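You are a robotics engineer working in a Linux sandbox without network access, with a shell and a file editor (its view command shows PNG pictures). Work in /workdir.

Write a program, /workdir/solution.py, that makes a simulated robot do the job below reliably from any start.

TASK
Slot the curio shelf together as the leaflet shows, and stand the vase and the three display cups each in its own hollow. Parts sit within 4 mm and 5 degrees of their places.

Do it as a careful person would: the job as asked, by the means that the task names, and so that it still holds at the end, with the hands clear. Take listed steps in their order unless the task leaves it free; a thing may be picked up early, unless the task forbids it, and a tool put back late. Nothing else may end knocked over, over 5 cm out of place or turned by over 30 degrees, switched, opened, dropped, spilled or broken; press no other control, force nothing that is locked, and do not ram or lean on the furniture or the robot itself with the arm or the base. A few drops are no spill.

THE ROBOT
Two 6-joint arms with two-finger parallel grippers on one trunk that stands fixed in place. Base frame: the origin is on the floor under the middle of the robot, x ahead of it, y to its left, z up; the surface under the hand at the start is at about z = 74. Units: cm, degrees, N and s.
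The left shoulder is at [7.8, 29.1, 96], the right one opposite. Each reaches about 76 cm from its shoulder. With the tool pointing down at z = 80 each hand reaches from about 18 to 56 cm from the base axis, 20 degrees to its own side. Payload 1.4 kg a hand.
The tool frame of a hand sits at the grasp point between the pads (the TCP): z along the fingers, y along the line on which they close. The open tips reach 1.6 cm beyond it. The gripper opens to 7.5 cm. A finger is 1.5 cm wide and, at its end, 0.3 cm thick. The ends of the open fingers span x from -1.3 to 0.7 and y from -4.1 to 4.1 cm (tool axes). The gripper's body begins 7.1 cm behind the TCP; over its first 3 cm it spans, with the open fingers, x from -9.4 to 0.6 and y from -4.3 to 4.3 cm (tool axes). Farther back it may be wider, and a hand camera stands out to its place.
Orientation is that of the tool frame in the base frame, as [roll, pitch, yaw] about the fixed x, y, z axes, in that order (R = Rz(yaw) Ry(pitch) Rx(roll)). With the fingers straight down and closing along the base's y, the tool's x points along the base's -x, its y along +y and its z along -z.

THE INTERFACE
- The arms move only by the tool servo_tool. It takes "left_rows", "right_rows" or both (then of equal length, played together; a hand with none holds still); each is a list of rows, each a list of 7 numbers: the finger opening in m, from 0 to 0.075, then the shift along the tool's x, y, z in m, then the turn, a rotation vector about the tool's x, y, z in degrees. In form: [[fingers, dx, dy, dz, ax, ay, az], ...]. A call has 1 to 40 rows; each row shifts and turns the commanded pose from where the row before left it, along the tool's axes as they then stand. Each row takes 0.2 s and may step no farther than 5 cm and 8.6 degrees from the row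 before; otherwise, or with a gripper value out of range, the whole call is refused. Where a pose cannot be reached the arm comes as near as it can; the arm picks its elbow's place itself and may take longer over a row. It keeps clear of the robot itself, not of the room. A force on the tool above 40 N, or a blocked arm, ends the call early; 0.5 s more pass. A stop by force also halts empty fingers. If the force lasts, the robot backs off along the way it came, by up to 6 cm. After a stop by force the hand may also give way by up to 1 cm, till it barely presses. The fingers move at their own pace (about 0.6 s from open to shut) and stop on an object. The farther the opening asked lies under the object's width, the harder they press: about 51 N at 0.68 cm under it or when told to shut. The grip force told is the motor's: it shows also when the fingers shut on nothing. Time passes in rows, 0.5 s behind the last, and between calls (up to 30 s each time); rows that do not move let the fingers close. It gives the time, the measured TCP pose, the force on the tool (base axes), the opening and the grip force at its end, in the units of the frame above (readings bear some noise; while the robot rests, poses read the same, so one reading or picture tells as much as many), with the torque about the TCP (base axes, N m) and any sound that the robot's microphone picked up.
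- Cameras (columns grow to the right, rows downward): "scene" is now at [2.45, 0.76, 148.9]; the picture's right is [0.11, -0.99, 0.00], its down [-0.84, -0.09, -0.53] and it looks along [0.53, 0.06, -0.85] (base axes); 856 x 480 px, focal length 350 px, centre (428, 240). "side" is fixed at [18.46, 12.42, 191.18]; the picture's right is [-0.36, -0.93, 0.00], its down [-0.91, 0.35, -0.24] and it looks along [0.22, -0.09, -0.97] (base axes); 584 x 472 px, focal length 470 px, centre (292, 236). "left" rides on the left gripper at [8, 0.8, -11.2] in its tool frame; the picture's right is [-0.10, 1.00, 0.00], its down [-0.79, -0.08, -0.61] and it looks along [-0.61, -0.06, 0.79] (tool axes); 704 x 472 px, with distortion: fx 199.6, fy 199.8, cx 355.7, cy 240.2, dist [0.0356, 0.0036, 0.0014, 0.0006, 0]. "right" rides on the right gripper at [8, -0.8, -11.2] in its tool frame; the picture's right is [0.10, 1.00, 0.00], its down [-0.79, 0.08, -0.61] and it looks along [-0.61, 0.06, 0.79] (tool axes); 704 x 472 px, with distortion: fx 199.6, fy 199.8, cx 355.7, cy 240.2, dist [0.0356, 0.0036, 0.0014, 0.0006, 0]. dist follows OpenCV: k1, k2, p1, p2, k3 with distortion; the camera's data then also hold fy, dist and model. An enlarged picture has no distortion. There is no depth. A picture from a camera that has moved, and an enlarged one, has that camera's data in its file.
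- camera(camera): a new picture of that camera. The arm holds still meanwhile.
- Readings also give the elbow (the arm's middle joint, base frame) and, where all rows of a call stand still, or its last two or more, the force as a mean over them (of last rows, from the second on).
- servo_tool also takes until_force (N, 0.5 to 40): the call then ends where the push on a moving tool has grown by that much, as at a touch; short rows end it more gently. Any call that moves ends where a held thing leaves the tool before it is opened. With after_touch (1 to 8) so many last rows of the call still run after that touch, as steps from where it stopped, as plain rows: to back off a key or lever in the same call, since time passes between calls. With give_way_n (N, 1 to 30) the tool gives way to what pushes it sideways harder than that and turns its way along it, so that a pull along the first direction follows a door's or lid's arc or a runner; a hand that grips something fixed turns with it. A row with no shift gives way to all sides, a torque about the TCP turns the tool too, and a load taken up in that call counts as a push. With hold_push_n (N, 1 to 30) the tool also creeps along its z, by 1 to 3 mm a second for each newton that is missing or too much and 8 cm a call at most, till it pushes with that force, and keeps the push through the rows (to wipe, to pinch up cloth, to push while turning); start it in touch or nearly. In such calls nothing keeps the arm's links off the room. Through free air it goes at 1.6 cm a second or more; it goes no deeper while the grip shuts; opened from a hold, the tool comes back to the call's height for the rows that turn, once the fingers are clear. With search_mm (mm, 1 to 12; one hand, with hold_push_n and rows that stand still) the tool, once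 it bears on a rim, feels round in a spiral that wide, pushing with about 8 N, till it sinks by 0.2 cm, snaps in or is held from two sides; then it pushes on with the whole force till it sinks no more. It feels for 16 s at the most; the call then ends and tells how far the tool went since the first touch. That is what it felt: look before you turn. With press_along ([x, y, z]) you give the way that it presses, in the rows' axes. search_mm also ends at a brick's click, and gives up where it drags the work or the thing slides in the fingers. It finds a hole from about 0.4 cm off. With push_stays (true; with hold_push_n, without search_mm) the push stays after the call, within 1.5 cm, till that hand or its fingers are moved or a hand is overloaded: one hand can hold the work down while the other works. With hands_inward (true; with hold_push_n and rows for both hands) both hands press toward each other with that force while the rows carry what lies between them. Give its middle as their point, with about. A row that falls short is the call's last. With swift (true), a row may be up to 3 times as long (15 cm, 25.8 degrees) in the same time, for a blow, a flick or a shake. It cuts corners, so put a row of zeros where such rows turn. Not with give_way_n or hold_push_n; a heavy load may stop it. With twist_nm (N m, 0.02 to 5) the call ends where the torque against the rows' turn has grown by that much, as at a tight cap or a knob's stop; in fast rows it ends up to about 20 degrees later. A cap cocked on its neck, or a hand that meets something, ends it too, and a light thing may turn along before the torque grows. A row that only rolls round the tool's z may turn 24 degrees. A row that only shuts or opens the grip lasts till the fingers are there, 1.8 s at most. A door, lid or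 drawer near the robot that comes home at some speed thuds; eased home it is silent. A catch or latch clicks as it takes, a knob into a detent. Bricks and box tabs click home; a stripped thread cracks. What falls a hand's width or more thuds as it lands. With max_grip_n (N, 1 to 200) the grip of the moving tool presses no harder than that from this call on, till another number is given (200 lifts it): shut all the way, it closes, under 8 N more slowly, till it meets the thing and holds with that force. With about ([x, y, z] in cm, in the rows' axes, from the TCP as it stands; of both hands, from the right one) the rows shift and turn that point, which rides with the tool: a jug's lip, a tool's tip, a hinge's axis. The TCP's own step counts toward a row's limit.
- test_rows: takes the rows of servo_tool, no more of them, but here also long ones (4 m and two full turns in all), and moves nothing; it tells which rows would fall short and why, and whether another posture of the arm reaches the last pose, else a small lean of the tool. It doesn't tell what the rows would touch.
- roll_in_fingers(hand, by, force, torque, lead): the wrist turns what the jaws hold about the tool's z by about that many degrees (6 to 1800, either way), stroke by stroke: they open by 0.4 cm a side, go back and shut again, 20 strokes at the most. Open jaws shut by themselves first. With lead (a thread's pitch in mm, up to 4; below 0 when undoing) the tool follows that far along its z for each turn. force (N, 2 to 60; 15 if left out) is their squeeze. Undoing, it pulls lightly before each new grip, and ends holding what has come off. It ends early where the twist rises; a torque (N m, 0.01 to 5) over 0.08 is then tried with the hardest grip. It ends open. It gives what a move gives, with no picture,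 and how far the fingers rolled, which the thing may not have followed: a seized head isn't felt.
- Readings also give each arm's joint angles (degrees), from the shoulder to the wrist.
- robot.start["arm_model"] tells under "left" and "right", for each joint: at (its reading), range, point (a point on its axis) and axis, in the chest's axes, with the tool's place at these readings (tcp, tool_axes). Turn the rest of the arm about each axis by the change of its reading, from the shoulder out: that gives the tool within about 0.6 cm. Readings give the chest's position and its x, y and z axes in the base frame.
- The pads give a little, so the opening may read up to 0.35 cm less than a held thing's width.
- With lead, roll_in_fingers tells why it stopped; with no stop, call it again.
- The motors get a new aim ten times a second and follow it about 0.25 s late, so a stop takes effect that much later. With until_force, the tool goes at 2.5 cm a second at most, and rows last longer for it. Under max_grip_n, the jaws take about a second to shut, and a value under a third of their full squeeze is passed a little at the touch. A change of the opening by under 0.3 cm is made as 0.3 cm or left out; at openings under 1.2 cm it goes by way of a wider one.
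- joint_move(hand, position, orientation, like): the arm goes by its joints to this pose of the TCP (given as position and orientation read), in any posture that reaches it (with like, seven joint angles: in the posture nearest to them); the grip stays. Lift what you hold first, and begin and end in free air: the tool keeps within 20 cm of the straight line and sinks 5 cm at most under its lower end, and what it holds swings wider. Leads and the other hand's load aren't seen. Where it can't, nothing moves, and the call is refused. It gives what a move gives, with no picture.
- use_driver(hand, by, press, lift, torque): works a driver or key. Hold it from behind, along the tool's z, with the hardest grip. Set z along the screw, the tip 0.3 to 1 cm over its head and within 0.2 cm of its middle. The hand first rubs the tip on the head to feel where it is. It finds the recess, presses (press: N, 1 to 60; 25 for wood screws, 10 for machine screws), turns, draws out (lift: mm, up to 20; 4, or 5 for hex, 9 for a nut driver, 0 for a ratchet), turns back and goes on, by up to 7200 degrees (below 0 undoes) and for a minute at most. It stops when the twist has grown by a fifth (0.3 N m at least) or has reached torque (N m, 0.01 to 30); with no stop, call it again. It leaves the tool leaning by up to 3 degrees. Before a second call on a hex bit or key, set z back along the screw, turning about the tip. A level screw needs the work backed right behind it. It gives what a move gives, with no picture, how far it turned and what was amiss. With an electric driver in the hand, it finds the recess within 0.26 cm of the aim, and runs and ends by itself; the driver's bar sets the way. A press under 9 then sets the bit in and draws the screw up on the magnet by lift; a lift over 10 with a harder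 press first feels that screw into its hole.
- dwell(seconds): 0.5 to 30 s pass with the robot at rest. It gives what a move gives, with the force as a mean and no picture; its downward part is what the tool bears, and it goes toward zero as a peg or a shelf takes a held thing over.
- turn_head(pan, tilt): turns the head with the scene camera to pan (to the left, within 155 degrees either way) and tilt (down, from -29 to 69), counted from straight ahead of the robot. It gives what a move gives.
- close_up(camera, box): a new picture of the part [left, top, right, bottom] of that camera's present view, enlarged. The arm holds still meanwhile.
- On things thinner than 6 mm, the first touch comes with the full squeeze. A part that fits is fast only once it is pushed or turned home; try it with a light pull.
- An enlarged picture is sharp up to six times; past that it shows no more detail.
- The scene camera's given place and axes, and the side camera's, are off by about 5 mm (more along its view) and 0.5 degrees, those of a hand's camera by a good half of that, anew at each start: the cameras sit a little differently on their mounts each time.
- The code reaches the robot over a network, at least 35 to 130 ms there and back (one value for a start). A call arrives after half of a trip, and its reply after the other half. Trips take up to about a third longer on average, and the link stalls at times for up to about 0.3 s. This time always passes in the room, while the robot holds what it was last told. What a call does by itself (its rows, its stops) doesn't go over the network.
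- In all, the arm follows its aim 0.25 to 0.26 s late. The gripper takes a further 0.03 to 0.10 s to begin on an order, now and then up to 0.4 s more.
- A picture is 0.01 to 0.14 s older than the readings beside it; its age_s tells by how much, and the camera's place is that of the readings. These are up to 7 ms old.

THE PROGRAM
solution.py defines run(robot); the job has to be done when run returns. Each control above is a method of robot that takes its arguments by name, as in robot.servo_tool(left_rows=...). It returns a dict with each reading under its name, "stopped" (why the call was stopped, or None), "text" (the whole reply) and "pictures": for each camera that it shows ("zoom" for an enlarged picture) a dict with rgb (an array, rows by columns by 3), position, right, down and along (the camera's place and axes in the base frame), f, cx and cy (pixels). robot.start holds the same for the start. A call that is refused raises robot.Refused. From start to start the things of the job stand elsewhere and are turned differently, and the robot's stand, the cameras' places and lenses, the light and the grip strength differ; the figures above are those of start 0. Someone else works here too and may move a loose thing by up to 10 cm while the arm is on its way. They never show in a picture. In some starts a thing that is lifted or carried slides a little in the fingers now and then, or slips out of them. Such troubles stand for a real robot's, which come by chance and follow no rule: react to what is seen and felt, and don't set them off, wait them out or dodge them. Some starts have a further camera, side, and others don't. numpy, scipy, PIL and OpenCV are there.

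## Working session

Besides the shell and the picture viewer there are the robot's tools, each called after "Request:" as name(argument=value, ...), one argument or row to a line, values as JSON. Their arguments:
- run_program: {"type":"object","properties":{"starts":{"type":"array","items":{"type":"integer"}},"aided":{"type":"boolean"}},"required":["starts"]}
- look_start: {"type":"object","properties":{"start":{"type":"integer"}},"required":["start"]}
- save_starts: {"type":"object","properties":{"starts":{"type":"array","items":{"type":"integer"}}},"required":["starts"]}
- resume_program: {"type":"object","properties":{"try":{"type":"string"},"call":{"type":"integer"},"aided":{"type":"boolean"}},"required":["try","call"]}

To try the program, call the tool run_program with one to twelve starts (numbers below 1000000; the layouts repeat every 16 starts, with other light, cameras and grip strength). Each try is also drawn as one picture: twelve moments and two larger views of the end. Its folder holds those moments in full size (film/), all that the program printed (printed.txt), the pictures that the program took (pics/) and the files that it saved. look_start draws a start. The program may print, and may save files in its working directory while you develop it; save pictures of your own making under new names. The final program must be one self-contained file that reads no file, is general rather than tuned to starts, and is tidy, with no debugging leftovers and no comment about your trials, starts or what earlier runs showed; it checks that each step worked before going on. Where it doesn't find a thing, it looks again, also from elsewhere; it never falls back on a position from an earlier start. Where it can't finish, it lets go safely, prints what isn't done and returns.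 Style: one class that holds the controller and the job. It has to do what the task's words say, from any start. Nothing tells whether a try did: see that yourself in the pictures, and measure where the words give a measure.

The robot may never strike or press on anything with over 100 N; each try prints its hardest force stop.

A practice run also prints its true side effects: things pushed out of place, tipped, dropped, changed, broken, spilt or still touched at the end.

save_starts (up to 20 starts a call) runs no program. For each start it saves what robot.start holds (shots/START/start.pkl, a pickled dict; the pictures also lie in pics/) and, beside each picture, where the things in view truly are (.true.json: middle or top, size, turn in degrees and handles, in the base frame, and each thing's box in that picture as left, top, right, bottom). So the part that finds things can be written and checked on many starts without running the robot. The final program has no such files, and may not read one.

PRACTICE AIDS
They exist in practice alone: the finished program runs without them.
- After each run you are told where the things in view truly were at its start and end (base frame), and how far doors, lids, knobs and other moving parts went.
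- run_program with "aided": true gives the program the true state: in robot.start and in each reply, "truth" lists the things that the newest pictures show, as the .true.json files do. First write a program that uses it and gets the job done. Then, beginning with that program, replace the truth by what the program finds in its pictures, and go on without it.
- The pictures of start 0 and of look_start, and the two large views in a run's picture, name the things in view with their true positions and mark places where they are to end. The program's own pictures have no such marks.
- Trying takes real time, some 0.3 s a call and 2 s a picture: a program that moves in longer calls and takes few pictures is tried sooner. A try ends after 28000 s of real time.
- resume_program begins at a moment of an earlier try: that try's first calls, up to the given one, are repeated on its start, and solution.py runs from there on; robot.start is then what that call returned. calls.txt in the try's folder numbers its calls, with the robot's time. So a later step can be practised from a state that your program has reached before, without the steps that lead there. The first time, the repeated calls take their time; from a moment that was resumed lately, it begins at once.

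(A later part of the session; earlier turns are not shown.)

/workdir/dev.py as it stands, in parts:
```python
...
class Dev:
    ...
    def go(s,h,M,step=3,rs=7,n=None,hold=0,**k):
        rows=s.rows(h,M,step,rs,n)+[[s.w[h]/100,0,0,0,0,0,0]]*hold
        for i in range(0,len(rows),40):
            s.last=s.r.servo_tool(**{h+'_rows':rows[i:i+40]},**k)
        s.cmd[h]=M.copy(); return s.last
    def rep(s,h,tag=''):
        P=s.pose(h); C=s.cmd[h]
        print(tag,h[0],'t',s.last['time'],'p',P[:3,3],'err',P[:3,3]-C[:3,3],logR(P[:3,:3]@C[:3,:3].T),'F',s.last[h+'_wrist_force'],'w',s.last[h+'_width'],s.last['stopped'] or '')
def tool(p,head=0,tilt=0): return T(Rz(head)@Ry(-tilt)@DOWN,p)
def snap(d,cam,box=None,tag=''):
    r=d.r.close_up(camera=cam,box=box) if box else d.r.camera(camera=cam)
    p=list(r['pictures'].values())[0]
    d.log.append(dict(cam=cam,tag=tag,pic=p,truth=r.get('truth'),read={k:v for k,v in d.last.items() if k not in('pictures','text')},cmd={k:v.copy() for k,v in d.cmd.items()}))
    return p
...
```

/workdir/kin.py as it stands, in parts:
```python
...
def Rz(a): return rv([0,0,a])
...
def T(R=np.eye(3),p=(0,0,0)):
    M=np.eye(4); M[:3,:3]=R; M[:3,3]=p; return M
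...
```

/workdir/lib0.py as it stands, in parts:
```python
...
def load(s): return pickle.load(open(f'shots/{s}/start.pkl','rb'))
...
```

View /workdir/v/a.png

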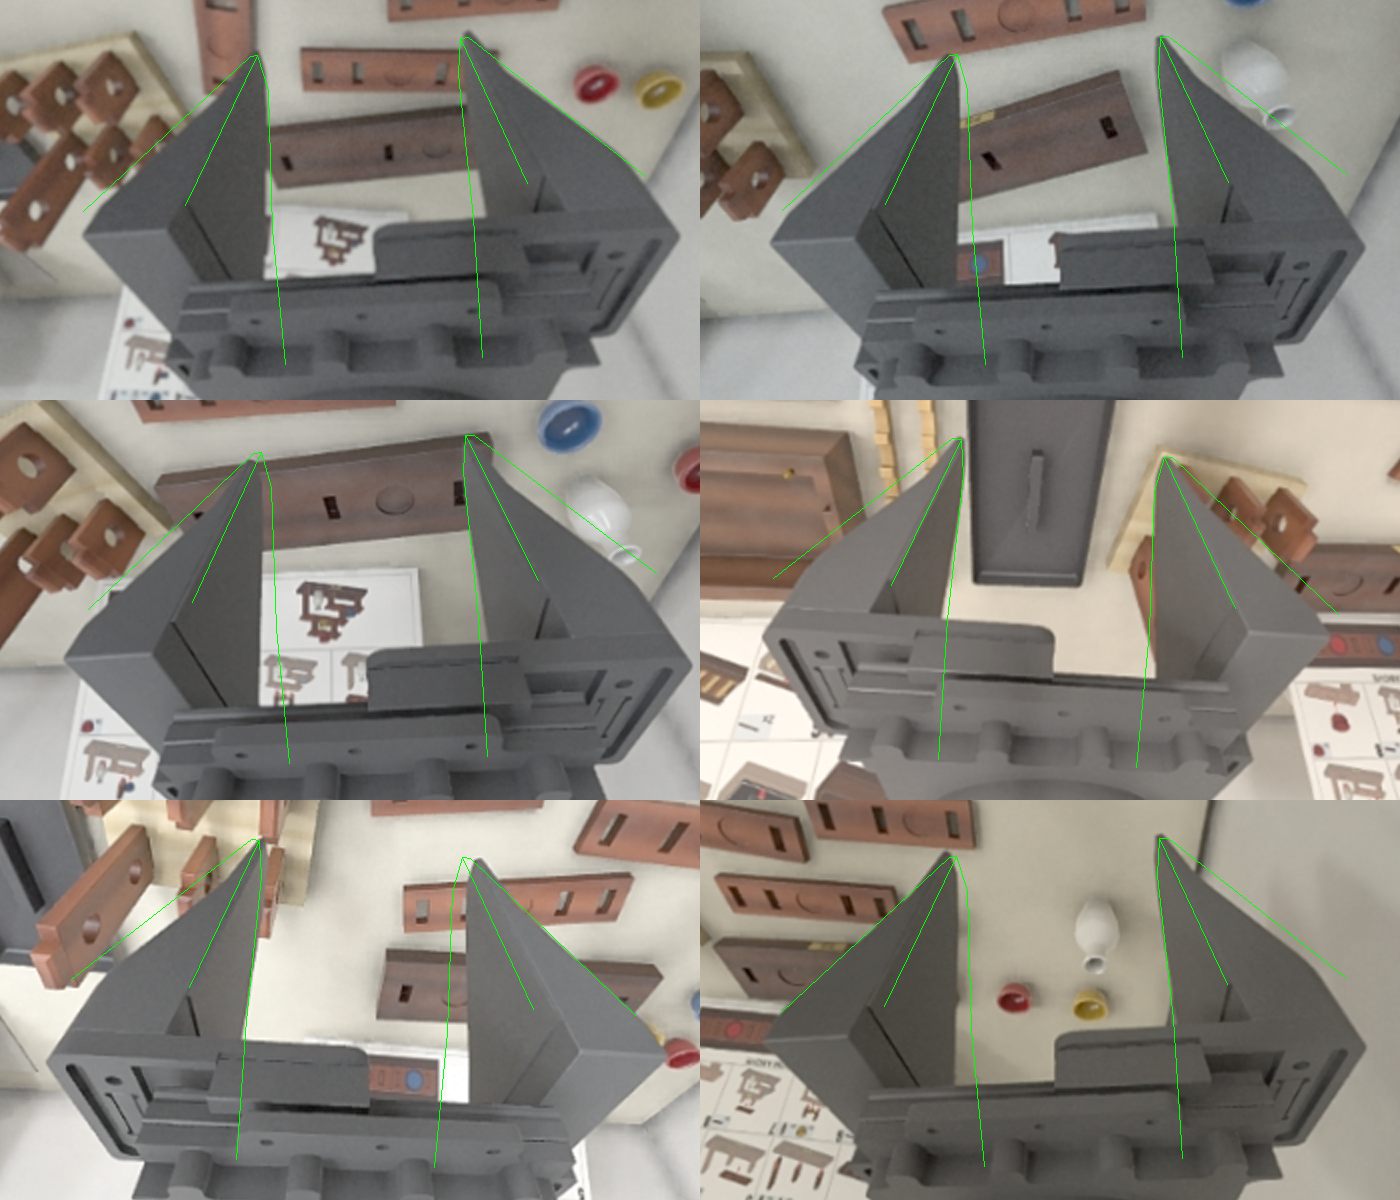

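```bash
cd /workdir && ls && cat kin.py && cat dev.py
```

```text
__pycache__
dev.py
kin.py
lib0.py
mont.py
pics
reach.py
runs
shots
solution.py
start0
sweep.npy
t1.py
t2.py
t3.py
t4.py
t5.py
v
vis.py
import numpy as np
from scipy.spatial.transform import Rotation as Rot
def rpy(o): return Rot.from_euler('xyz',o,degrees=True).as_matrix()
def rv(v): return Rot.from_rotvec(np.asarray(v,float),degrees=True).as_matrix()
def logR(R): return Rot.from_matrix(R).as_rotvec(degrees=True)
def Rz(a): return rv([0,0,a])
def Ry(a): return rv([0,a,0])
def Rx(a): return rv([a,0,0])
def T(R=np.eye(3),p=(0,0,0)):
    M=np.eye(4); M[:3,:3]=R; M[:3,3]=p; return M
inv=np.linalg.inv
DOWN=np.diag([-1.,1,-1])
LO=np.array([-148,-88,2,-88,2,-118.]); HI=np.array([173,118,175,88,178,118.])
def ik(side,M):
    s=1 if side=='left' else -1
    x,z=M[:3,0],M[:3,2]
    W=M[:3,3]-4.32*x-16.68*z-np.array([6,30*s,96.])
    az=np.arctan2(W[1],W[0]); e=np.array([np.cos(az),np.sin(az),0]); n=np.array([-e[1],e[0],0])
    pitch=np.arctan2(z@e,z[2])%(2*np.pi)
    side_ang=np.arcsin(np.clip(z@n,-1,1))
    a=np.sin(pitch)*e+np.array([0,0,np.cos(pitch)]); u=np.cross(a,n)
    r=W@e-2-7.4*np.sin(pitch); h=W[2]-7.4*np.cos(pitch)
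    d=np.hypot(r,h); L1,L2=26.4,25.22
    c=np.clip((d*d-L1*L1-L2*L2)/(2*L1*L2),-1,1); b=np.arccos(c)
    q2=np.arctan2(r,h)-np.arctan2(L2*np.sin(b),L1+L2*np.cos(b))
    q3=b+np.radians(13.76); q4=pitch-q2-q3
    q6=np.arctan2(np.cross(-u,x)@z,-u@x)
    q=np.degrees([-s*az,q2,q3,q4,np.pi/2+s*side_ang,-s*q6])
    return q,L1+L2-d
def fk(side,q,links=False):
    s=1 if side=='left' else -1
    A=T(Rz(-s*q[0]),[6,30*s,96.]); S=A@T(Ry(q[1]),[2,0,0]); E=S@T(Ry(q[2]),[0,0,26.4])
    b=np.radians(13.76); F=E@T(Ry(q[3]),[-25.22*np.sin(b),0,25.22*np.cos(b)])
    W=F@T(Rx(-s*(q[4]-90)),[0,0,7.4]); M=W@T(Rz(-s*q[5]))@T(p=[4.32,0,16.68])
    return (M,S,E,F,W) if links else M
import numpy as np, pickle
from kin import *
np.set_printoptions(precision=2,suppress=True,linewidth=160)
class Dev:
    def __init__(s,robot):
        s.r=robot; s.last=robot.start; s.cmd={h:s.pose(h) for h in('left','right')}; s.w={'left':7.5,'right':7.5}; s.log=[]
    def pose(s,h): return T(rpy(s.last[h+'_orientation']),s.last[h+'_position'])
    def rows(s,h,M,step=3,rs=7,n=None):
        A=s.cmd[h]; d=logR(A[:3,:3].T@M[:3,:3])
        n=n or int(max(1,np.ceil(np.linalg.norm(M[:3,3]-A[:3,3])/step),np.ceil(np.linalg.norm(d)/rs)))
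        out=[];P=A
        for i in range(1,n+1):
            Q=T(A[:3,:3]@rv(d*i/n),A[:3,3]+(M[:3,3]-A[:3,3])*i/n); D=inv(P)@Q
            out.append([s.w[h]/100,*(D[:3,3]/100),*logR(D[:3,:3])]); P=Q
        return [[float(v) for v in r] for r in out]
    def go(s,h,M,step=3,rs=7,n=None,hold=0,**k):
        rows=s.rows(h,M,step,rs,n)+[[s.w[h]/100,0,0,0,0,0,0]]*hold
        for i in range(0,len(rows),40):
            s.last=s.r.servo_tool(**{h+'_rows':rows[i:i+40]},**k)
        s.cmd[h]=M.copy(); return s.last
    def rep(s,h,tag=''):
        P=s.pose(h); C=s.cmd[h]
        print(tag,h[0],'t',s.last['time'],'p',P[:3,3],'err',P[:3,3]-C[:3,3],logR(P[:3,:3]@C[:3,:3].T),'F',s.last[h+'_wrist_force'],'w',s.last[h+'_width'],s.last['stopped'] or '')
def tool(p,head=0,tilt=0): return T(Rz(head)@Ry(-tilt)@DOWN,p)
def snap(d,cam,box=None,tag=''):
    r=d.r.close_up(camera=cam,box=box) if box else d.r.camera(camera=cam)
    p=list(r['pictures'].values())[0]
    d.log.append(dict(cam=cam,tag=tag,pic=p,truth=r.get('truth'),read={k:v for k,v in d.last.items() if k not in('pictures','text')},cmd={k:v.copy() for k,v in d.cmd.items()}))
    return p
def save(d): pickle.dump(d.log,open('log.pkl','wb'))
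```

```bash
cd /workdir && cat vis.py && cat lib0.py && cat mont.py && cat solution.py
```

```text
import numpy as np, cv2
from kin import *
X,Y,Z=np.eye(3)
def unit(v): return v/np.linalg.norm(v,axis=-1,keepdims=True)
def app(M,P): return P@M[:3,:3].T+M[:3,3]
def twist(v): return T(Rot.from_rotvec(v[3:]).as_matrix(),v[:3])
def untwist(M): return np.r_[M[:3,3],Rot.from_matrix(M[:3,:3]).as_rotvec()]
STEP=0.1
def line(a,b,n1,n2,w1=9,w2=9):
    a,b=np.array(a,float),np.array(b,float); L=np.linalg.norm(b-a); n=max(1,int((L-0.2)/STEP))
    t=(np.arange(n)+.5)/n*(L-0.2)/L+0.1/L
    return np.c_[a+t[:,None]*(b-a),np.tile(np.r_[(b-a)/L,n1,n2,w1,w2],(n,1))]
def ring(c,r,u,v,n):
    a=np.arange(0,2*np.pi,STEP/r)[:,None]
    return np.c_[c+r*(np.cos(a)*u+np.sin(a)*v),np.cos(a)*v-np.sin(a)*u,np.tile(np.r_[n,n,9,9],(len(a),1))]
def loop(x,hx,hy,z,n):
    c=[(x-hx,-hy,z),(x+hx,-hy,z),(x+hx,hy,z),(x-hx,hy,z)]
    return [line(c[i],c[(i+1)%4],n,n) for i in range(4)]
def box_edges(h):
    out=[];E=np.eye(3);h=np.array(h)
    for k in range(3):
        i,j=(k+1)%3,(k+2)%3
        for si in(-1,1):
            for sj in(-1,1):
                c=si*h[i]*E[i]+sj*h[j]*E[j]
                out.append(line(c-h[k]*E[k],c+h[k]*E[k],si*E[i],sj*E[j],2*h[j],2*h[i]))
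    return out
def slab(size,slots=(),hollow=None,dia=3.5,through=True):
    h=np.array(size)/2; e=box_edges(h)
    for x in slots:
        e+=loop(x,.65,1.65,h[2],Z)
        if through: e+=loop(x,.65,1.65,-h[2],-Z)
    if hollow is not None: e.append(ring(np.array([hollow,0,h[2]]),dia/2,X,Y,Z))
    return dict(edges=np.vstack(e),boxes=[(np.zeros(3),h)],half=h)
def upright(body,holes,TX=.4,TY=1.3,TZ=.8):
    e=[];b=body/2
    for sx in(-1,1):
        for z in holes: e.append(ring(np.array([sx*.6,0,z]),1.0,Y,Z,sx*X))
        for sy in(-1,1):
            e.append(line((sx*.6,sy*2.9,-b),(sx*.6,sy*2.9,b),sx*X,sy*Y,5.8,1.2))
    for sz in(-1,1):
        z0,z1,z2=sz*b,sz*(b+TZ),sz*(b+1.4)
        nx=unit(np.array([1.4-TZ,0,sz*(.6-TX)])); ny=unit(np.array([0,1.4-TZ,sz*(1.6-TY)]))
        for s in(-1,1):
            e.append(line((-.6,s*2.9,z0),(.6,s*2.9,z0),s*Y,sz*Z,body,1.3))
            e.append(line((s*TX,-TY,z2),(s*TX,TY,z2),nx*[s,1,1],sz*Z,.6,.8))
            e.append(line((-TX,s*TY,z2),(TX,s*TY,z2),ny*[1,s,1],sz*Z,.6,2.6))
            for sx in(-1,1):
                e.append(line((sx*.6,s*1.6,z0),(sx*.6,s*2.9,z0),sx*X,sz*Z,body,1.2))
                e.append(line((sx*.6,s*1.6,z0),(sx*.6,s*1.6,z1),sx*X,s*Y,3.2,1.2))
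                e.append(line((sx*.6,s*1.6,z1),(sx*TX,s*TY,z2),nx*[sx,1,1],ny*[1,s,1],3,1))
    return dict(edges=np.vstack(e),boxes=[(np.zeros(3),np.array([.6,2.9,b])),(np.zeros(3),np.array([.6,1.6,b+TZ])),(np.zeros(3),np.array([TX,TY,b+1.4]))],half=np.array([.6,2.9,b+1.4]))
SH={'plinth':slab((33,11,2.6),(-13.5,.5,13.5),7,4,False),'medium':slab((18,5.8,1.2),(-7,1,7),-3.3),
    'long':slab((23,5.8,1.2),(-9.5,-5.2,4.8,9.5),-.2),'short':slab((15,5.8,1.2),(-5,5),0),
    'rack':slab((18,17,2),through=False),'post':upright(6,(0,)),'tall':upright(13.2,(-3.3,3.3))}
def view(p):
    im=cv2.GaussianBlur(p['rgb'].astype(np.float32),(0,0),1.0)
    sc=1/(cv2.blur(im.mean(2),(7,7))+25)[...,None]
    C=np.c_[p['right'],p['down'],p['along']]; u,_,w=np.linalg.svd(C)
    return dict(rgb=p['rgb'],C=T(u@w,p['position']),f=p['f'],c=np.array([p['cx'],p['cy']])-.5,size=np.array(im.shape[1::-1]),
        gx=cv2.Sobel(im,-1,1,0,scale=1/8)*sc,gy=cv2.Sobel(im,-1,0,1,scale=1/8)*sc)
def pix(v,Pc): return v['c']+v['f']*Pc[...,:2]/Pc[...,2:]
def blocked(eye,P,boxes,grow=-0.03):
    out=np.zeros(len(P),bool)
    for M,h in boxes:
        Mi=inv(M); o=app(Mi,eye); d=app(Mi,P)-o; d[np.abs(d)<1e-9]=1e-9
        a,b=(-(h+grow)-o)/d,(h+grow-o)/d
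        lo,hi=np.minimum(a,b).max(1),np.maximum(a,b).min(1)
        out|=(lo<hi)&(lo<1)&(hi>0)
    return out
def boxes_of(parts): return [(p['T']@T(p=c),h) for p in parts for c,h in SH[p['kind']]['boxes']]
def samples(v,C,part,boxes,gap=5):
    E=SH[part['kind']]['edges']; M=inv(C)@part['T']; eye=inv(M)[:3,3]
    d=eye-E[:,:3]; dist=np.linalg.norm(d,axis=1); d/=dist[:,None]
    c1,c2=(E[:,6:9]*d).sum(1),(E[:,9:12]*d).sum(1)
    Pc=app(M,E[:,:3]); Pc[:,2]=np.maximum(Pc[:,2],1e-3); uv=pix(v,Pc)
    k=v['f']/Pc[:,2]
    ok=((c1>0)|(c2>0))&(Pc[:,2]>2)&(uv>4).all(1)&(uv<v['size']-5).all(1)
    ok&=~((c1>0)&(c2>0)&(np.minimum(c1*E[:,12],c2*E[:,13])*k<3))
    ln=np.linalg.norm(pix(v,Pc+STEP*E[:,3:6]@M[:3,:3].T)-uv,axis=1)*ok
    idx=np.nonzero(np.diff(np.floor(np.cumsum(np.minimum(ln/gap,1))),prepend=0)>0)[0]
    E=E[idx]; sil=((c1>0)!=(c2>0))[idx]
    keep=~blocked(C[:3,3],app(part['T'],E[:,:3]),boxes)
    return E[keep,:3],E[keep,3:6],sil[keep]
def normals(v,M,P,D):
    Pc=app(M,P); uv=pix(v,Pc); t=unit(pix(v,Pc+0.01*D@M[:3,:3].T)-uv)
    return Pc,uv,np.c_[-t[:,1],t[:,0]]
def profile(v,uv,n,reach):
    s=np.arange(-reach-1,reach+2,dtype=np.float32); t=np.c_[n[:,1],-n[:,0]]; gx=gy=0
    for o in(-2,0,2):
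        q=((uv+o*t)[:,None]+s[:,None]*n[:,None]).astype(np.float32)
        gx=gx+cv2.remap(v['gx'],q,None,cv2.INTER_LINEAR)/3; gy=gy+cv2.remap(v['gy'],q,None,cv2.INTER_LINEAR)/3
    nx,ny=n[:,0,None,None],n[:,1,None,None]
    g=np.linalg.norm(gx*nx+gy*ny,axis=2); o=np.linalg.norm(gx*ny-gy*nx,axis=2)
    a,b,c=g[:,:-2],g[:,1:-1],g[:,2:]
    st=np.where((b>a)&(b>=c),np.maximum(b-2*o[:,1:-1],0),0)
    off=s[1:-1]+np.clip(0.5*(a-c)/np.minimum(a-2*b+c,-1e-9),-.5,.5)
    w=np.clip((st-0.012)/0.04,0,1)
    k=np.argsort(-st,axis=1)[:,:4]
    return np.take_along_axis(off,k,1),np.take_along_axis(w,k,1)
def refine(views,parts,free,cam_sigma=None,reaches=(8,4,2),extra=(),cam=None):
    """free: list of (part, sigma6). Returns camera correction (applied on the right of each view's C)."""
    n=6*len(free)+6; cam=np.eye(4) if cam is None else cam; cam0=cam.copy()
    T0=[p['T'].copy() for p,_ in free]
    info=np.concatenate([1/np.square(s) for _,s in free]+[np.full(6,1e12) if cam_sigma is None else 1/np.square(cam_sigma)])
    for reach in reaches:
        boxes=boxes_of(parts)+list(extra); obs=[]
        for v in views:
            C=v['C']@cam
            for i,(p,_) in enumerate(free):
                P,D,sil=samples(v,C,p,boxes)
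                if len(P)<3: continue
                _,uv,nr=normals(v,inv(C)@p['T'],P,D); off,w=profile(v,uv,nr,reach)
                obs.append((v,i,P,nr,(uv*nr).sum(1)[:,None]+off,w))
        for scale in (reach*.6,reach*.45,reach*.35):
            scale=max(scale,.8)
            H=np.diag(info); g=-info*np.concatenate([untwist(inv(t)@p['T']) for t,(p,_) in zip(T0,free)]+[untwist(inv(cam0)@cam)])
            hit=np.zeros((len(free),2))
            for v,i,P,nr,pos,w in obs:
                M=inv(v['C']@cam)@free[i][0]['T']; Pc=app(M,P)
                r=pos-(pix(v,Pc)*nr).sum(1)[:,None]; ww=w/(1+(r/scale)**2)**2
                k=ww.argmax(1); a=np.arange(len(k)); hit[i]+=((w>.15)&(np.abs(r)<1.3)).any(1).sum(),len(k); r,ww=r[a,k],ww[a,k]
                gc=v['f']/Pc[:,2:]*np.c_[nr,-(nr*Pc[:,:2]).sum(1)/Pc[:,2]]; gp=gc@M[:3,:3]
                J=np.c_[gp,np.cross(P,gp),-gc,-np.cross(Pc,gc)]; ix=np.r_[6*i:6*i+6,n-6:n]
                ww=ww/(scale*2)**2
                H[np.ix_(ix,ix)]+=J.T@(J*ww[:,None]); g[ix]+=J.T@(ww*r)
            d=np.linalg.solve(H,g)
            for i,(p,_) in enumerate(free): p['T']=p['T']@twist(d[6*i:6*i+6])
            cam=cam@twist(d[-6:])
    for (p,_),h in zip(free,hit): p['hit']=h
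    return cam,np.linalg.inv(H)
def edge_map(v):
    if 'dt' not in v:
        gx,gy=v['gx'],v['gy']; a,b,c=(gx*gx).sum(2),(gx*gy).sum(2),(gy*gy).sum(2)
        a,b,c=[cv2.GaussianBlur(k,(0,0),.8) for k in(a,b,c)]
        m=np.sqrt(np.hypot(a-c,2*b)); th=0.5*np.arctan2(2*b,a-c)
        e=cv2.Canny((m*np.cos(th)*4000).astype(np.int16),(m*np.sin(th)*4000).astype(np.int16),80,140,L2gradient=True)>0
        v['dt']=np.stack([cv2.distanceTransform((~(e&(np.cos(2*(th-k*np.pi/12))>np.cos(np.radians(2*16))))).astype(np.uint8),cv2.DIST_L2,3) for k in range(12)])
    return v['dt']
def search(v,C,parts,boxes,pivot,sigma,rng,count=1500,keep=4):
    """rigid shifts (in the frame pivot) of parts that best fit edges"""
    dt=edge_map(v); Ps=[];Ds=[];Ci=inv(C); pv=inv(pivot)
    for p in parts:
        P,D,_=samples(v,C,p,boxes); M=pv@p['T']; Ps.append(app(M,P)); Ds.append(D@M[:3,:3].T)
    P,D=np.vstack(Ps),np.vstack(Ds)
    if len(P)<10: return []
    k=np.linspace(0,len(P)-1,min(len(P),220)).astype(int); P,D=P[k],D[k]; A=Ci@pivot
    _,uv0,nr=normals(v,A,P,D); bins=np.round(np.arctan2(nr[:,1],nr[:,0])/np.pi*12).astype(int)%12
    def score(H,tol):
        R=A[:3,:3]@Rot.from_rotvec(H[:,3:]).as_matrix(); Pc=P@R.transpose(0,2,1)+app(A,H[:,:3])[:,None]
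        uv=np.clip(np.round(pix(v,Pc)),0,v['size']-1).astype(int)
        return (1/(1+(dt[bins,uv[...,1],uv[...,0]]/tol)**2)).mean(1)-0.004*((H/sigma)**2).sum(1)
    H=rng.normal(size=(count*2,6))*sigma; H[0]=0
    spread=np.median(np.linalg.norm(pix(v,app(A,P[::10]+H[:50,None,:3]+np.cross(H[:50,None,3:],P[::10])))-uv0[::10],axis=2))
    tol=max(2.,spread/4); step=0.4
    H=H[np.argsort(-score(H,tol))[:30]]
    for it in range(7):
        G=H[:,None]+rng.normal(size=(len(H),count//len(H),6))*sigma*step; G[:,0]=H
        s=score(G.reshape(-1,6),tol).reshape(len(H),-1); H=G[np.arange(len(H)),s.argmax(1)]; s=s.max(1)
        o=np.argsort(-s)[:max(keep,int(len(H)*.7))]; H,s=H[o],s[o]; step*=.68; tol=max(1.5,tol*.75)
    return [(pivot@twist(h)@pv,k) for h,k in zip(H[:keep],s)]
def draw(v,C,parts,extra=(),z=1):
    im=np.ascontiguousarray((255*(v['rgb']/255.)**.7).astype(np.uint8)[:,:,::-1]); boxes=boxes_of(parts)+list(extra)
    if z!=1: im=cv2.resize(im,None,fx=z,fy=z,interpolation=cv2.INTER_CUBIC)
    for p in parts:
        P,D,_=samples(v,C,p,boxes)
        for u in pix(v,app(inv(C)@p['T'],P)):
            u=(u+.5)*z-.5; cv2.circle(im,(int(u[0]*16),int(u[1]*16)),12,(0,255,0),-1,cv2.LINE_AA,4)
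    return im
NAMES={'shelf plinth':'plinth','medium shelf board':'medium','long shelf board':'long','short shelf board':'short','short upright':'post','tall upright':'tall'}
def from_truth(tr):
    parts=[dict(kind=NAMES[t['name']],T=T(Rz(t['yaw']),t['centre'])) for t in tr if t['name'] in NAMES]
    u=[p for p in parts if p['kind'] in('post','tall')]; c=np.mean([p['T'][:3,3] for p in u],0); c[2]=75
    return parts+[dict(kind='rack',T=T(u[0]['T'][:3,:3],c))]
import pickle, json, glob, numpy as np, cv2
def load(s): return pickle.load(open(f'shots/{s}/start.pkl','rb'))
def truth(s):
    out={}
    for f in glob.glob(f'shots/{s}/pics/*.true.json'):
        for t in json.load(open(f))['things']:
            out[(t['name'],tuple(t['centre']))]=t
    return list(out.values())
def pic(path):
    d=json.load(open(path+'.json'))
    for k in ('position','right','down','along'): d[k]=np.array(d[k],float)
    d['rgb']=cv2.imread(path+'.png')[:,:,::-1].copy()
    return d
def proj(c,P):
    P=np.asarray(P,float)-c['position']
    z=P@c['along']; x=P@c['right']/z; y=P@c['down']/z
    if 'dist' in c:
        k1,k2,p1,p2,k3=c['dist']; r=x*x+y*y; s=1+k1*r+k2*r*r
        x,y=x*s+2*p1*x*y+p2*(r+2*x*x), y*s+p1*(r+2*y*y)+2*p2*x*y
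    return np.stack([c['cx']+c['f']*x,c['cy']+c.get('fy',c['f'])*y],-1)
def ortho(c,o,ex,ey,w,h,s):
    u,v=np.meshgrid((np.arange(int(w*s))+.5)/s-w/2,(np.arange(int(h*s))+.5)/s-h/2)
    P=np.asarray(o)+u[...,None]*np.asarray(ex)+v[...,None]*np.asarray(ey)
    q=proj(c,P).astype(np.float32)-0.5
    return cv2.remap(c['rgb'],q[...,0],q[...,1],cv2.INTER_CUBIC)
def grid(im,w,h,s):
    im=im.copy()
    for x in range(-int(w/2),int(w/2)+1):
        u=int((x+w/2)*s); cv2.line(im,(u,0),(u,8),(0,255,255),1); cv2.putText(im,str(x),(u-6,20),0,0.35,(0,255,255))
    for y in range(-int(h/2),int(h/2)+1):
        u=int((y+h/2)*s); cv2.line(im,(0,u),(8,u),(0,255,255),1); cv2.putText(im,str(y),(10,u+4),0,0.35,(0,255,255))
    return im
def gam(im,g=0.6): return (255*(im/255.)**g).astype(np.uint8)
import sys,cv2,numpy as np
def mont(files,out,cols=2,w=None,g=0.75):
    ims=[cv2.imread(f) if isinstance(f,str) else f for f in files]
    if w: ims=[cv2.resize(i,(w,int(i.shape[0]*w/i.shape[1])),interpolation=cv2.INTER_AREA) for i in ims]
    H=max(i.shape[0] for i in ims); W=max(i.shape[1] for i in ims)
    rows=(len(ims)+cols-1)//cols; M=np.zeros((rows*H,cols*W,3),np.uint8)
    for k,i in enumerate(ims):
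        M[k//cols*H:k//cols*H+i.shape[0],k%cols*W:k%cols*W+i.shape[1]]=(255*(i/255.)**g).astype(np.uint8)
    cv2.imwrite(out,M)
if __name__=='__main__':
    import glob
    d=glob.glob('/workdir/runs/%03d_*'%int(sys.argv[1]))[0]
    fs=[glob.glob(d+'/pics/%03d_*.png'%int(a))[0] for a in sys.argv[2:]]
    mont(fs,'/workdir/v/a.png',cols=2 if len(fs)<=6 else 3, w=None if len(fs)<=6 else 560)
import sys; sys.path.insert(0,'/workdir')
from dev import *
def zoom_at(d,cam,p,size,tag=''):
    c=d.r.camera(camera=cam)['pictures'][cam]; v=np.array(p)-c['position']; z=v@c['along']
    u=c['cx']+c['f']*(v@c['right'])/z; w=c['cy']+c['f']*(v@c['down'])/z; r=size/z*c['f']/2; H,W=c['rgb'].shape[:2]
    snap(d,cam,[float(k) for k in(u-r*W/H,w-r,u+r*W/H,w+r)],tag)
def run(robot):
    d=Dev(robot)
    park={'left':tool([30,50,102],36,20),'right':tool([30,-50,102],-36,20)}
    for h in park: d.go(h,park[h],hold=2)
    r=robot.turn_head(pan=5,tilt=58)
    snap(d,'scene')
    for b in ([240,120,490,260],[400,140,650,280],[280,200,530,340]): snap(d,'scene',b)
    h='right'
    for roll in (0,-60,30,90):
        M=tool([42,5,98],70,85)@T(Rz(roll)); print(ik(h,M)); d.go(h,M,hold=2); d.rep(h)
        zoom_at(d,'scene',(M@[-2,0,-12,1])[:3],30,'g'); snap(d,h,[0,0,704,472],'g')
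    d.w[h]=1.2; d.go(h,M,n=1,hold=5); zoom_at(d,'scene',(M@[-2,0,-12,1])[:3],30,'g'); snap(d,h,[0,0,704,472],'g')
    d.w[h]=7.5; d.go(h,tool([40,-12,97],6,45),hold=2); d.go(h,tool([44,-14,87],6,50),hold=2); d.rep(h)
    snap(d,h,[0,0,704,472],'u'); zoom_at(d,h,[42.1,-12.1,82.5],5,'u')
    d.go(h,tool([40,-12,97],6,45),hold=2); d.go(h,park[h])
    h='left'
    for p,a,t,o,s in (([46,42,88],25,50,[48.1,48.1,79],14),([50,28,84],0,45,[49.8,28.2,75.5],8),([42,-4,96],-80,40,None,0),([42,-6,86],-80,40,[42.1,-12.1,81],7)):
        M=tool(p,a,t); print(ik(h,M)); d.go(h,M,hold=2); d.rep(h)
        if o: snap(d,h,[0,0,704,472],'c'); zoom_at(d,h,o,s,'c')
    save(d)
```

View /workdir/start0/pics/000_scene.png

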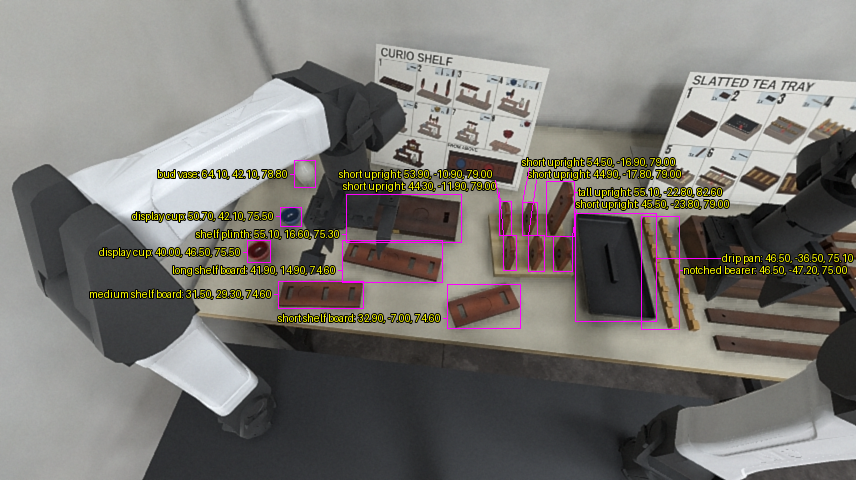

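```bash
cd /workdir && ls runs/* | head -80 && python3 -c "
import json
d=json.load(open('shots/0/pics/000_scene.true.json'))
print(d.keys())
for t in d['things']: print(t)
"
```

```text
runs/002_start13:
calls.txt
film
film.png
pics
printed.txt
solution.py

runs/003_start13:
calls.txt
film
film.png
pics
printed.txt
solution.py

runs/004_start0:
cal.pkl
calls.txt
film
film.png
log.pkl
pics
printed.txt
solution.py

runs/004_start13:
cal.pkl
calls.txt
film
film.png
log.pkl
pics
printed.txt
solution.py

runs/005_start13:
calls.txt
film
film.png
log.pkl
pics
printed.txt
solution.py

runs/006_start13:
calls.txt
film
film.png
log.pkl
pics
printed.txt
solution.py
dict_keys(['time_s', 'things'])
{'name': 'shelf plinth', 'centre': [55.1, 16.6, 75.3], 'size': [33.0, 11.0, 2.6], 'yaw': -93.0, 'tilt': 0, 'foot_top_z': [74.0, 76.6], 'box': [346, 194, 461, 242]}
{'name': 'short upright', 'centre': [44.3, -11.9, 79.0], 'size': [1.2, 5.8, 8.8], 'yaw': -84.0, 'tilt': 0, 'foot_top_z': [74.6, 83.4], 'box': [503, 235, 516, 270]}
{'name': 'short upright', 'centre': [44.9, -17.8, 79.0], 'size': [1.2, 5.8, 8.8], 'yaw': -84.0, 'tilt': 0, 'foot_top_z': [74.6, 83.4], 'box': [528, 235, 544, 271]}
{'name': 'short upright', 'centre': [45.5, -23.8, 79.0], 'size': [1.2, 5.8, 8.8], 'yaw': -84.0, 'tilt': 0, 'foot_top_z': [74.6, 83.4], 'box': [553, 236, 572, 271]}
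{'name': 'short upright', 'centre': [53.9, -10.9, 79.0], 'size': [1.2, 5.8, 8.8], 'yaw': -84.0, 'tilt': 0, 'foot_top_z': [74.6, 83.4], 'box': [499, 201, 511, 235]}
{'name': 'short upright', 'centre': [54.5, -16.9, 79.0], 'size': [1.2, 5.8, 8.8], 'yaw': -84.0, 'tilt': 0, 'foot_top_z': [74.6, 83.4], 'box': [522, 202, 537, 235]}
{'name': 'tall upright', 'centre': [55.1, -22.8, 82.6], 'size': [1.2, 5.8, 16.0], 'yaw': -84.0, 'tilt': 0, 'foot_top_z': [74.6, 90.6], 'box': [546, 181, 574, 236]}
{'name': 'medium shelf board', 'centre': [31.5, 29.3, 74.6], 'size': [18.0, 5.8, 1.2], 'yaw': -85.0, 'tilt': 0, 'foot_top_z': [74.0, 75.2], 'box': [278, 281, 363, 308]}
{'name': 'display cup', 'centre': [50.7, 42.1, 75.5], 'size': [5.1, 5.1, 2.9], 'yaw': 132.0, 'tilt': 0, 'foot_top_z': [74.0, 76.9], 'box': [280, 207, 301, 226]}
{'name': 'long shelf board', 'centre': [41.9, 14.9, 74.6], 'size': [23.0, 5.8, 1.2], 'yaw': -97.0, 'tilt': 0, 'foot_top_z': [74.0, 75.2], 'box': [342, 240, 442, 282]}
{'name': 'display cup', 'centre': [66.2, 53.4, 75.5], 'size': [5.1, 5.1, 2.9], 'yaw': 97.0, 'tilt': 0, 'foot_top_z': [74.0, 76.9]}
{'name': 'short shelf board', 'centre': [32.9, -7.0, 74.6], 'size': [15.0, 5.8, 1.2], 'yaw': -66.0, 'tilt': 0, 'foot_top_z': [74.0, 75.2], 'box': [447, 284, 520, 328]}
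{'name': 'display cup', 'centre': [40.0, 46.5, 75.5], 'size': [5.1, 5.1, 2.9], 'yaw': 42.0, 'tilt': 0, 'foot_top_z': [74.0, 76.9], 'box': [247, 240, 270, 262]}
{'name': 'bud vase', 'centre': [64.1, 42.1, 78.8], 'size': [5.0, 5.0, 9.6], 'yaw': 5.0, 'tilt': 0, 'foot_top_z': [74.0, 83.6], 'box': [294, 160, 315, 187]}
{'name': 'notched bearer', 'centre': [46.5, -47.2, 75.0], 'size': [28.6, 1.2, 2.0], 'yaw': 0.0, 'tilt': 0, 'foot_top_z': [74.0, 76.0], 'box': [641, 216, 679, 329]}
{'name': 'drip pan', 'centre': [46.5, -36.5, 75.1], 'size': [26.8, 13.8, 2.3], 'yaw': 0.0, 'tilt': 0, 'foot_top_z': [74.0, 76.3], 'box': [575, 213, 656, 321]}
```

```bash
cd /workdir && cat > solution.py <<'EOF'
import sys; sys.path.insert(0,'/workdir')
from dev import *
def run(robot):
    d=Dev(robot); h='left'
    pl=[t for t in robot.start['truth'] if t['name']=='shelf plinth'][0]
    P=T(Rz(pl['yaw']),pl['centre']); at=lambda x,y,z:(P@[x,y,0,1])[:3]*[1,1,0]+[0,0,z]
    d.go('right',tool([30,-50,102],-36,20))
    r=robot.test_rows(left_rows=[[0.075,0,0,0.01,0,0,0]]); print({k:v for k,v in r.items() if k!='pictures'})
    r=robot.test_rows(left_rows=[[0.075,-0.6,0,0.0,0,0,0]]); print({k:v for k,v in r.items() if k!='pictures'})
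    d.w[h]=0
    d.go(h,tool(at(-19,0,90),0,30),hold=2); d.go(h,tool(at(-19,0,77.5),0,30),step=1.5,hold=2); d.rep(h)
    d.go(h,tool(at(-10,0,77.5),0,30),step=.7,hold=2); d.rep(h)
    d.go(h,tool(at(-13,0,88),0,30),hold=2)
    d.go(h,tool(at(-6,8,88),0,30),hold=2); d.go(h,tool(at(-6,8,77.5),0,30),step=1.5,hold=2); d.rep(h)
    d.go(h,tool(at(-4,-12,77.5),0,30),step=.7,hold=2); d.rep(h)
    d.go(h,tool(at(-4,-11,92),0,30),hold=2); d.rep(h)
    M=tool([35,35,95],5,25)
    t=d.last['time']
    d.last=robot.joint_move(hand=h,position=M[:3,3].tolist(),orientation=Rot.from_matrix(M[:3,:3]).as_euler('xyz',degrees=True).tolist())
    d.cmd[h]=M; d.rep(h,'jm'); print(d.last['text'][:600])
    for k in range(3):
        d.go(h,M,n=1,hold=1); d.rep(h,'still')
    for s in (1,-1):
        d.go(h,M@T(p=[3*s,3*s,3*s]),hold=1); d.go(h,M,hold=1); d.rep(h,'back')
    d.last=robot.joint_move(hand=h,position=M[:3,3].tolist(),orientation=Rot.from_matrix(M[:3,:3]).as_euler('xyz',degrees=True).tolist()); d.rep(h,'jm again')
    snap(d,'scene')
EOF
```

```text
(no output)
```

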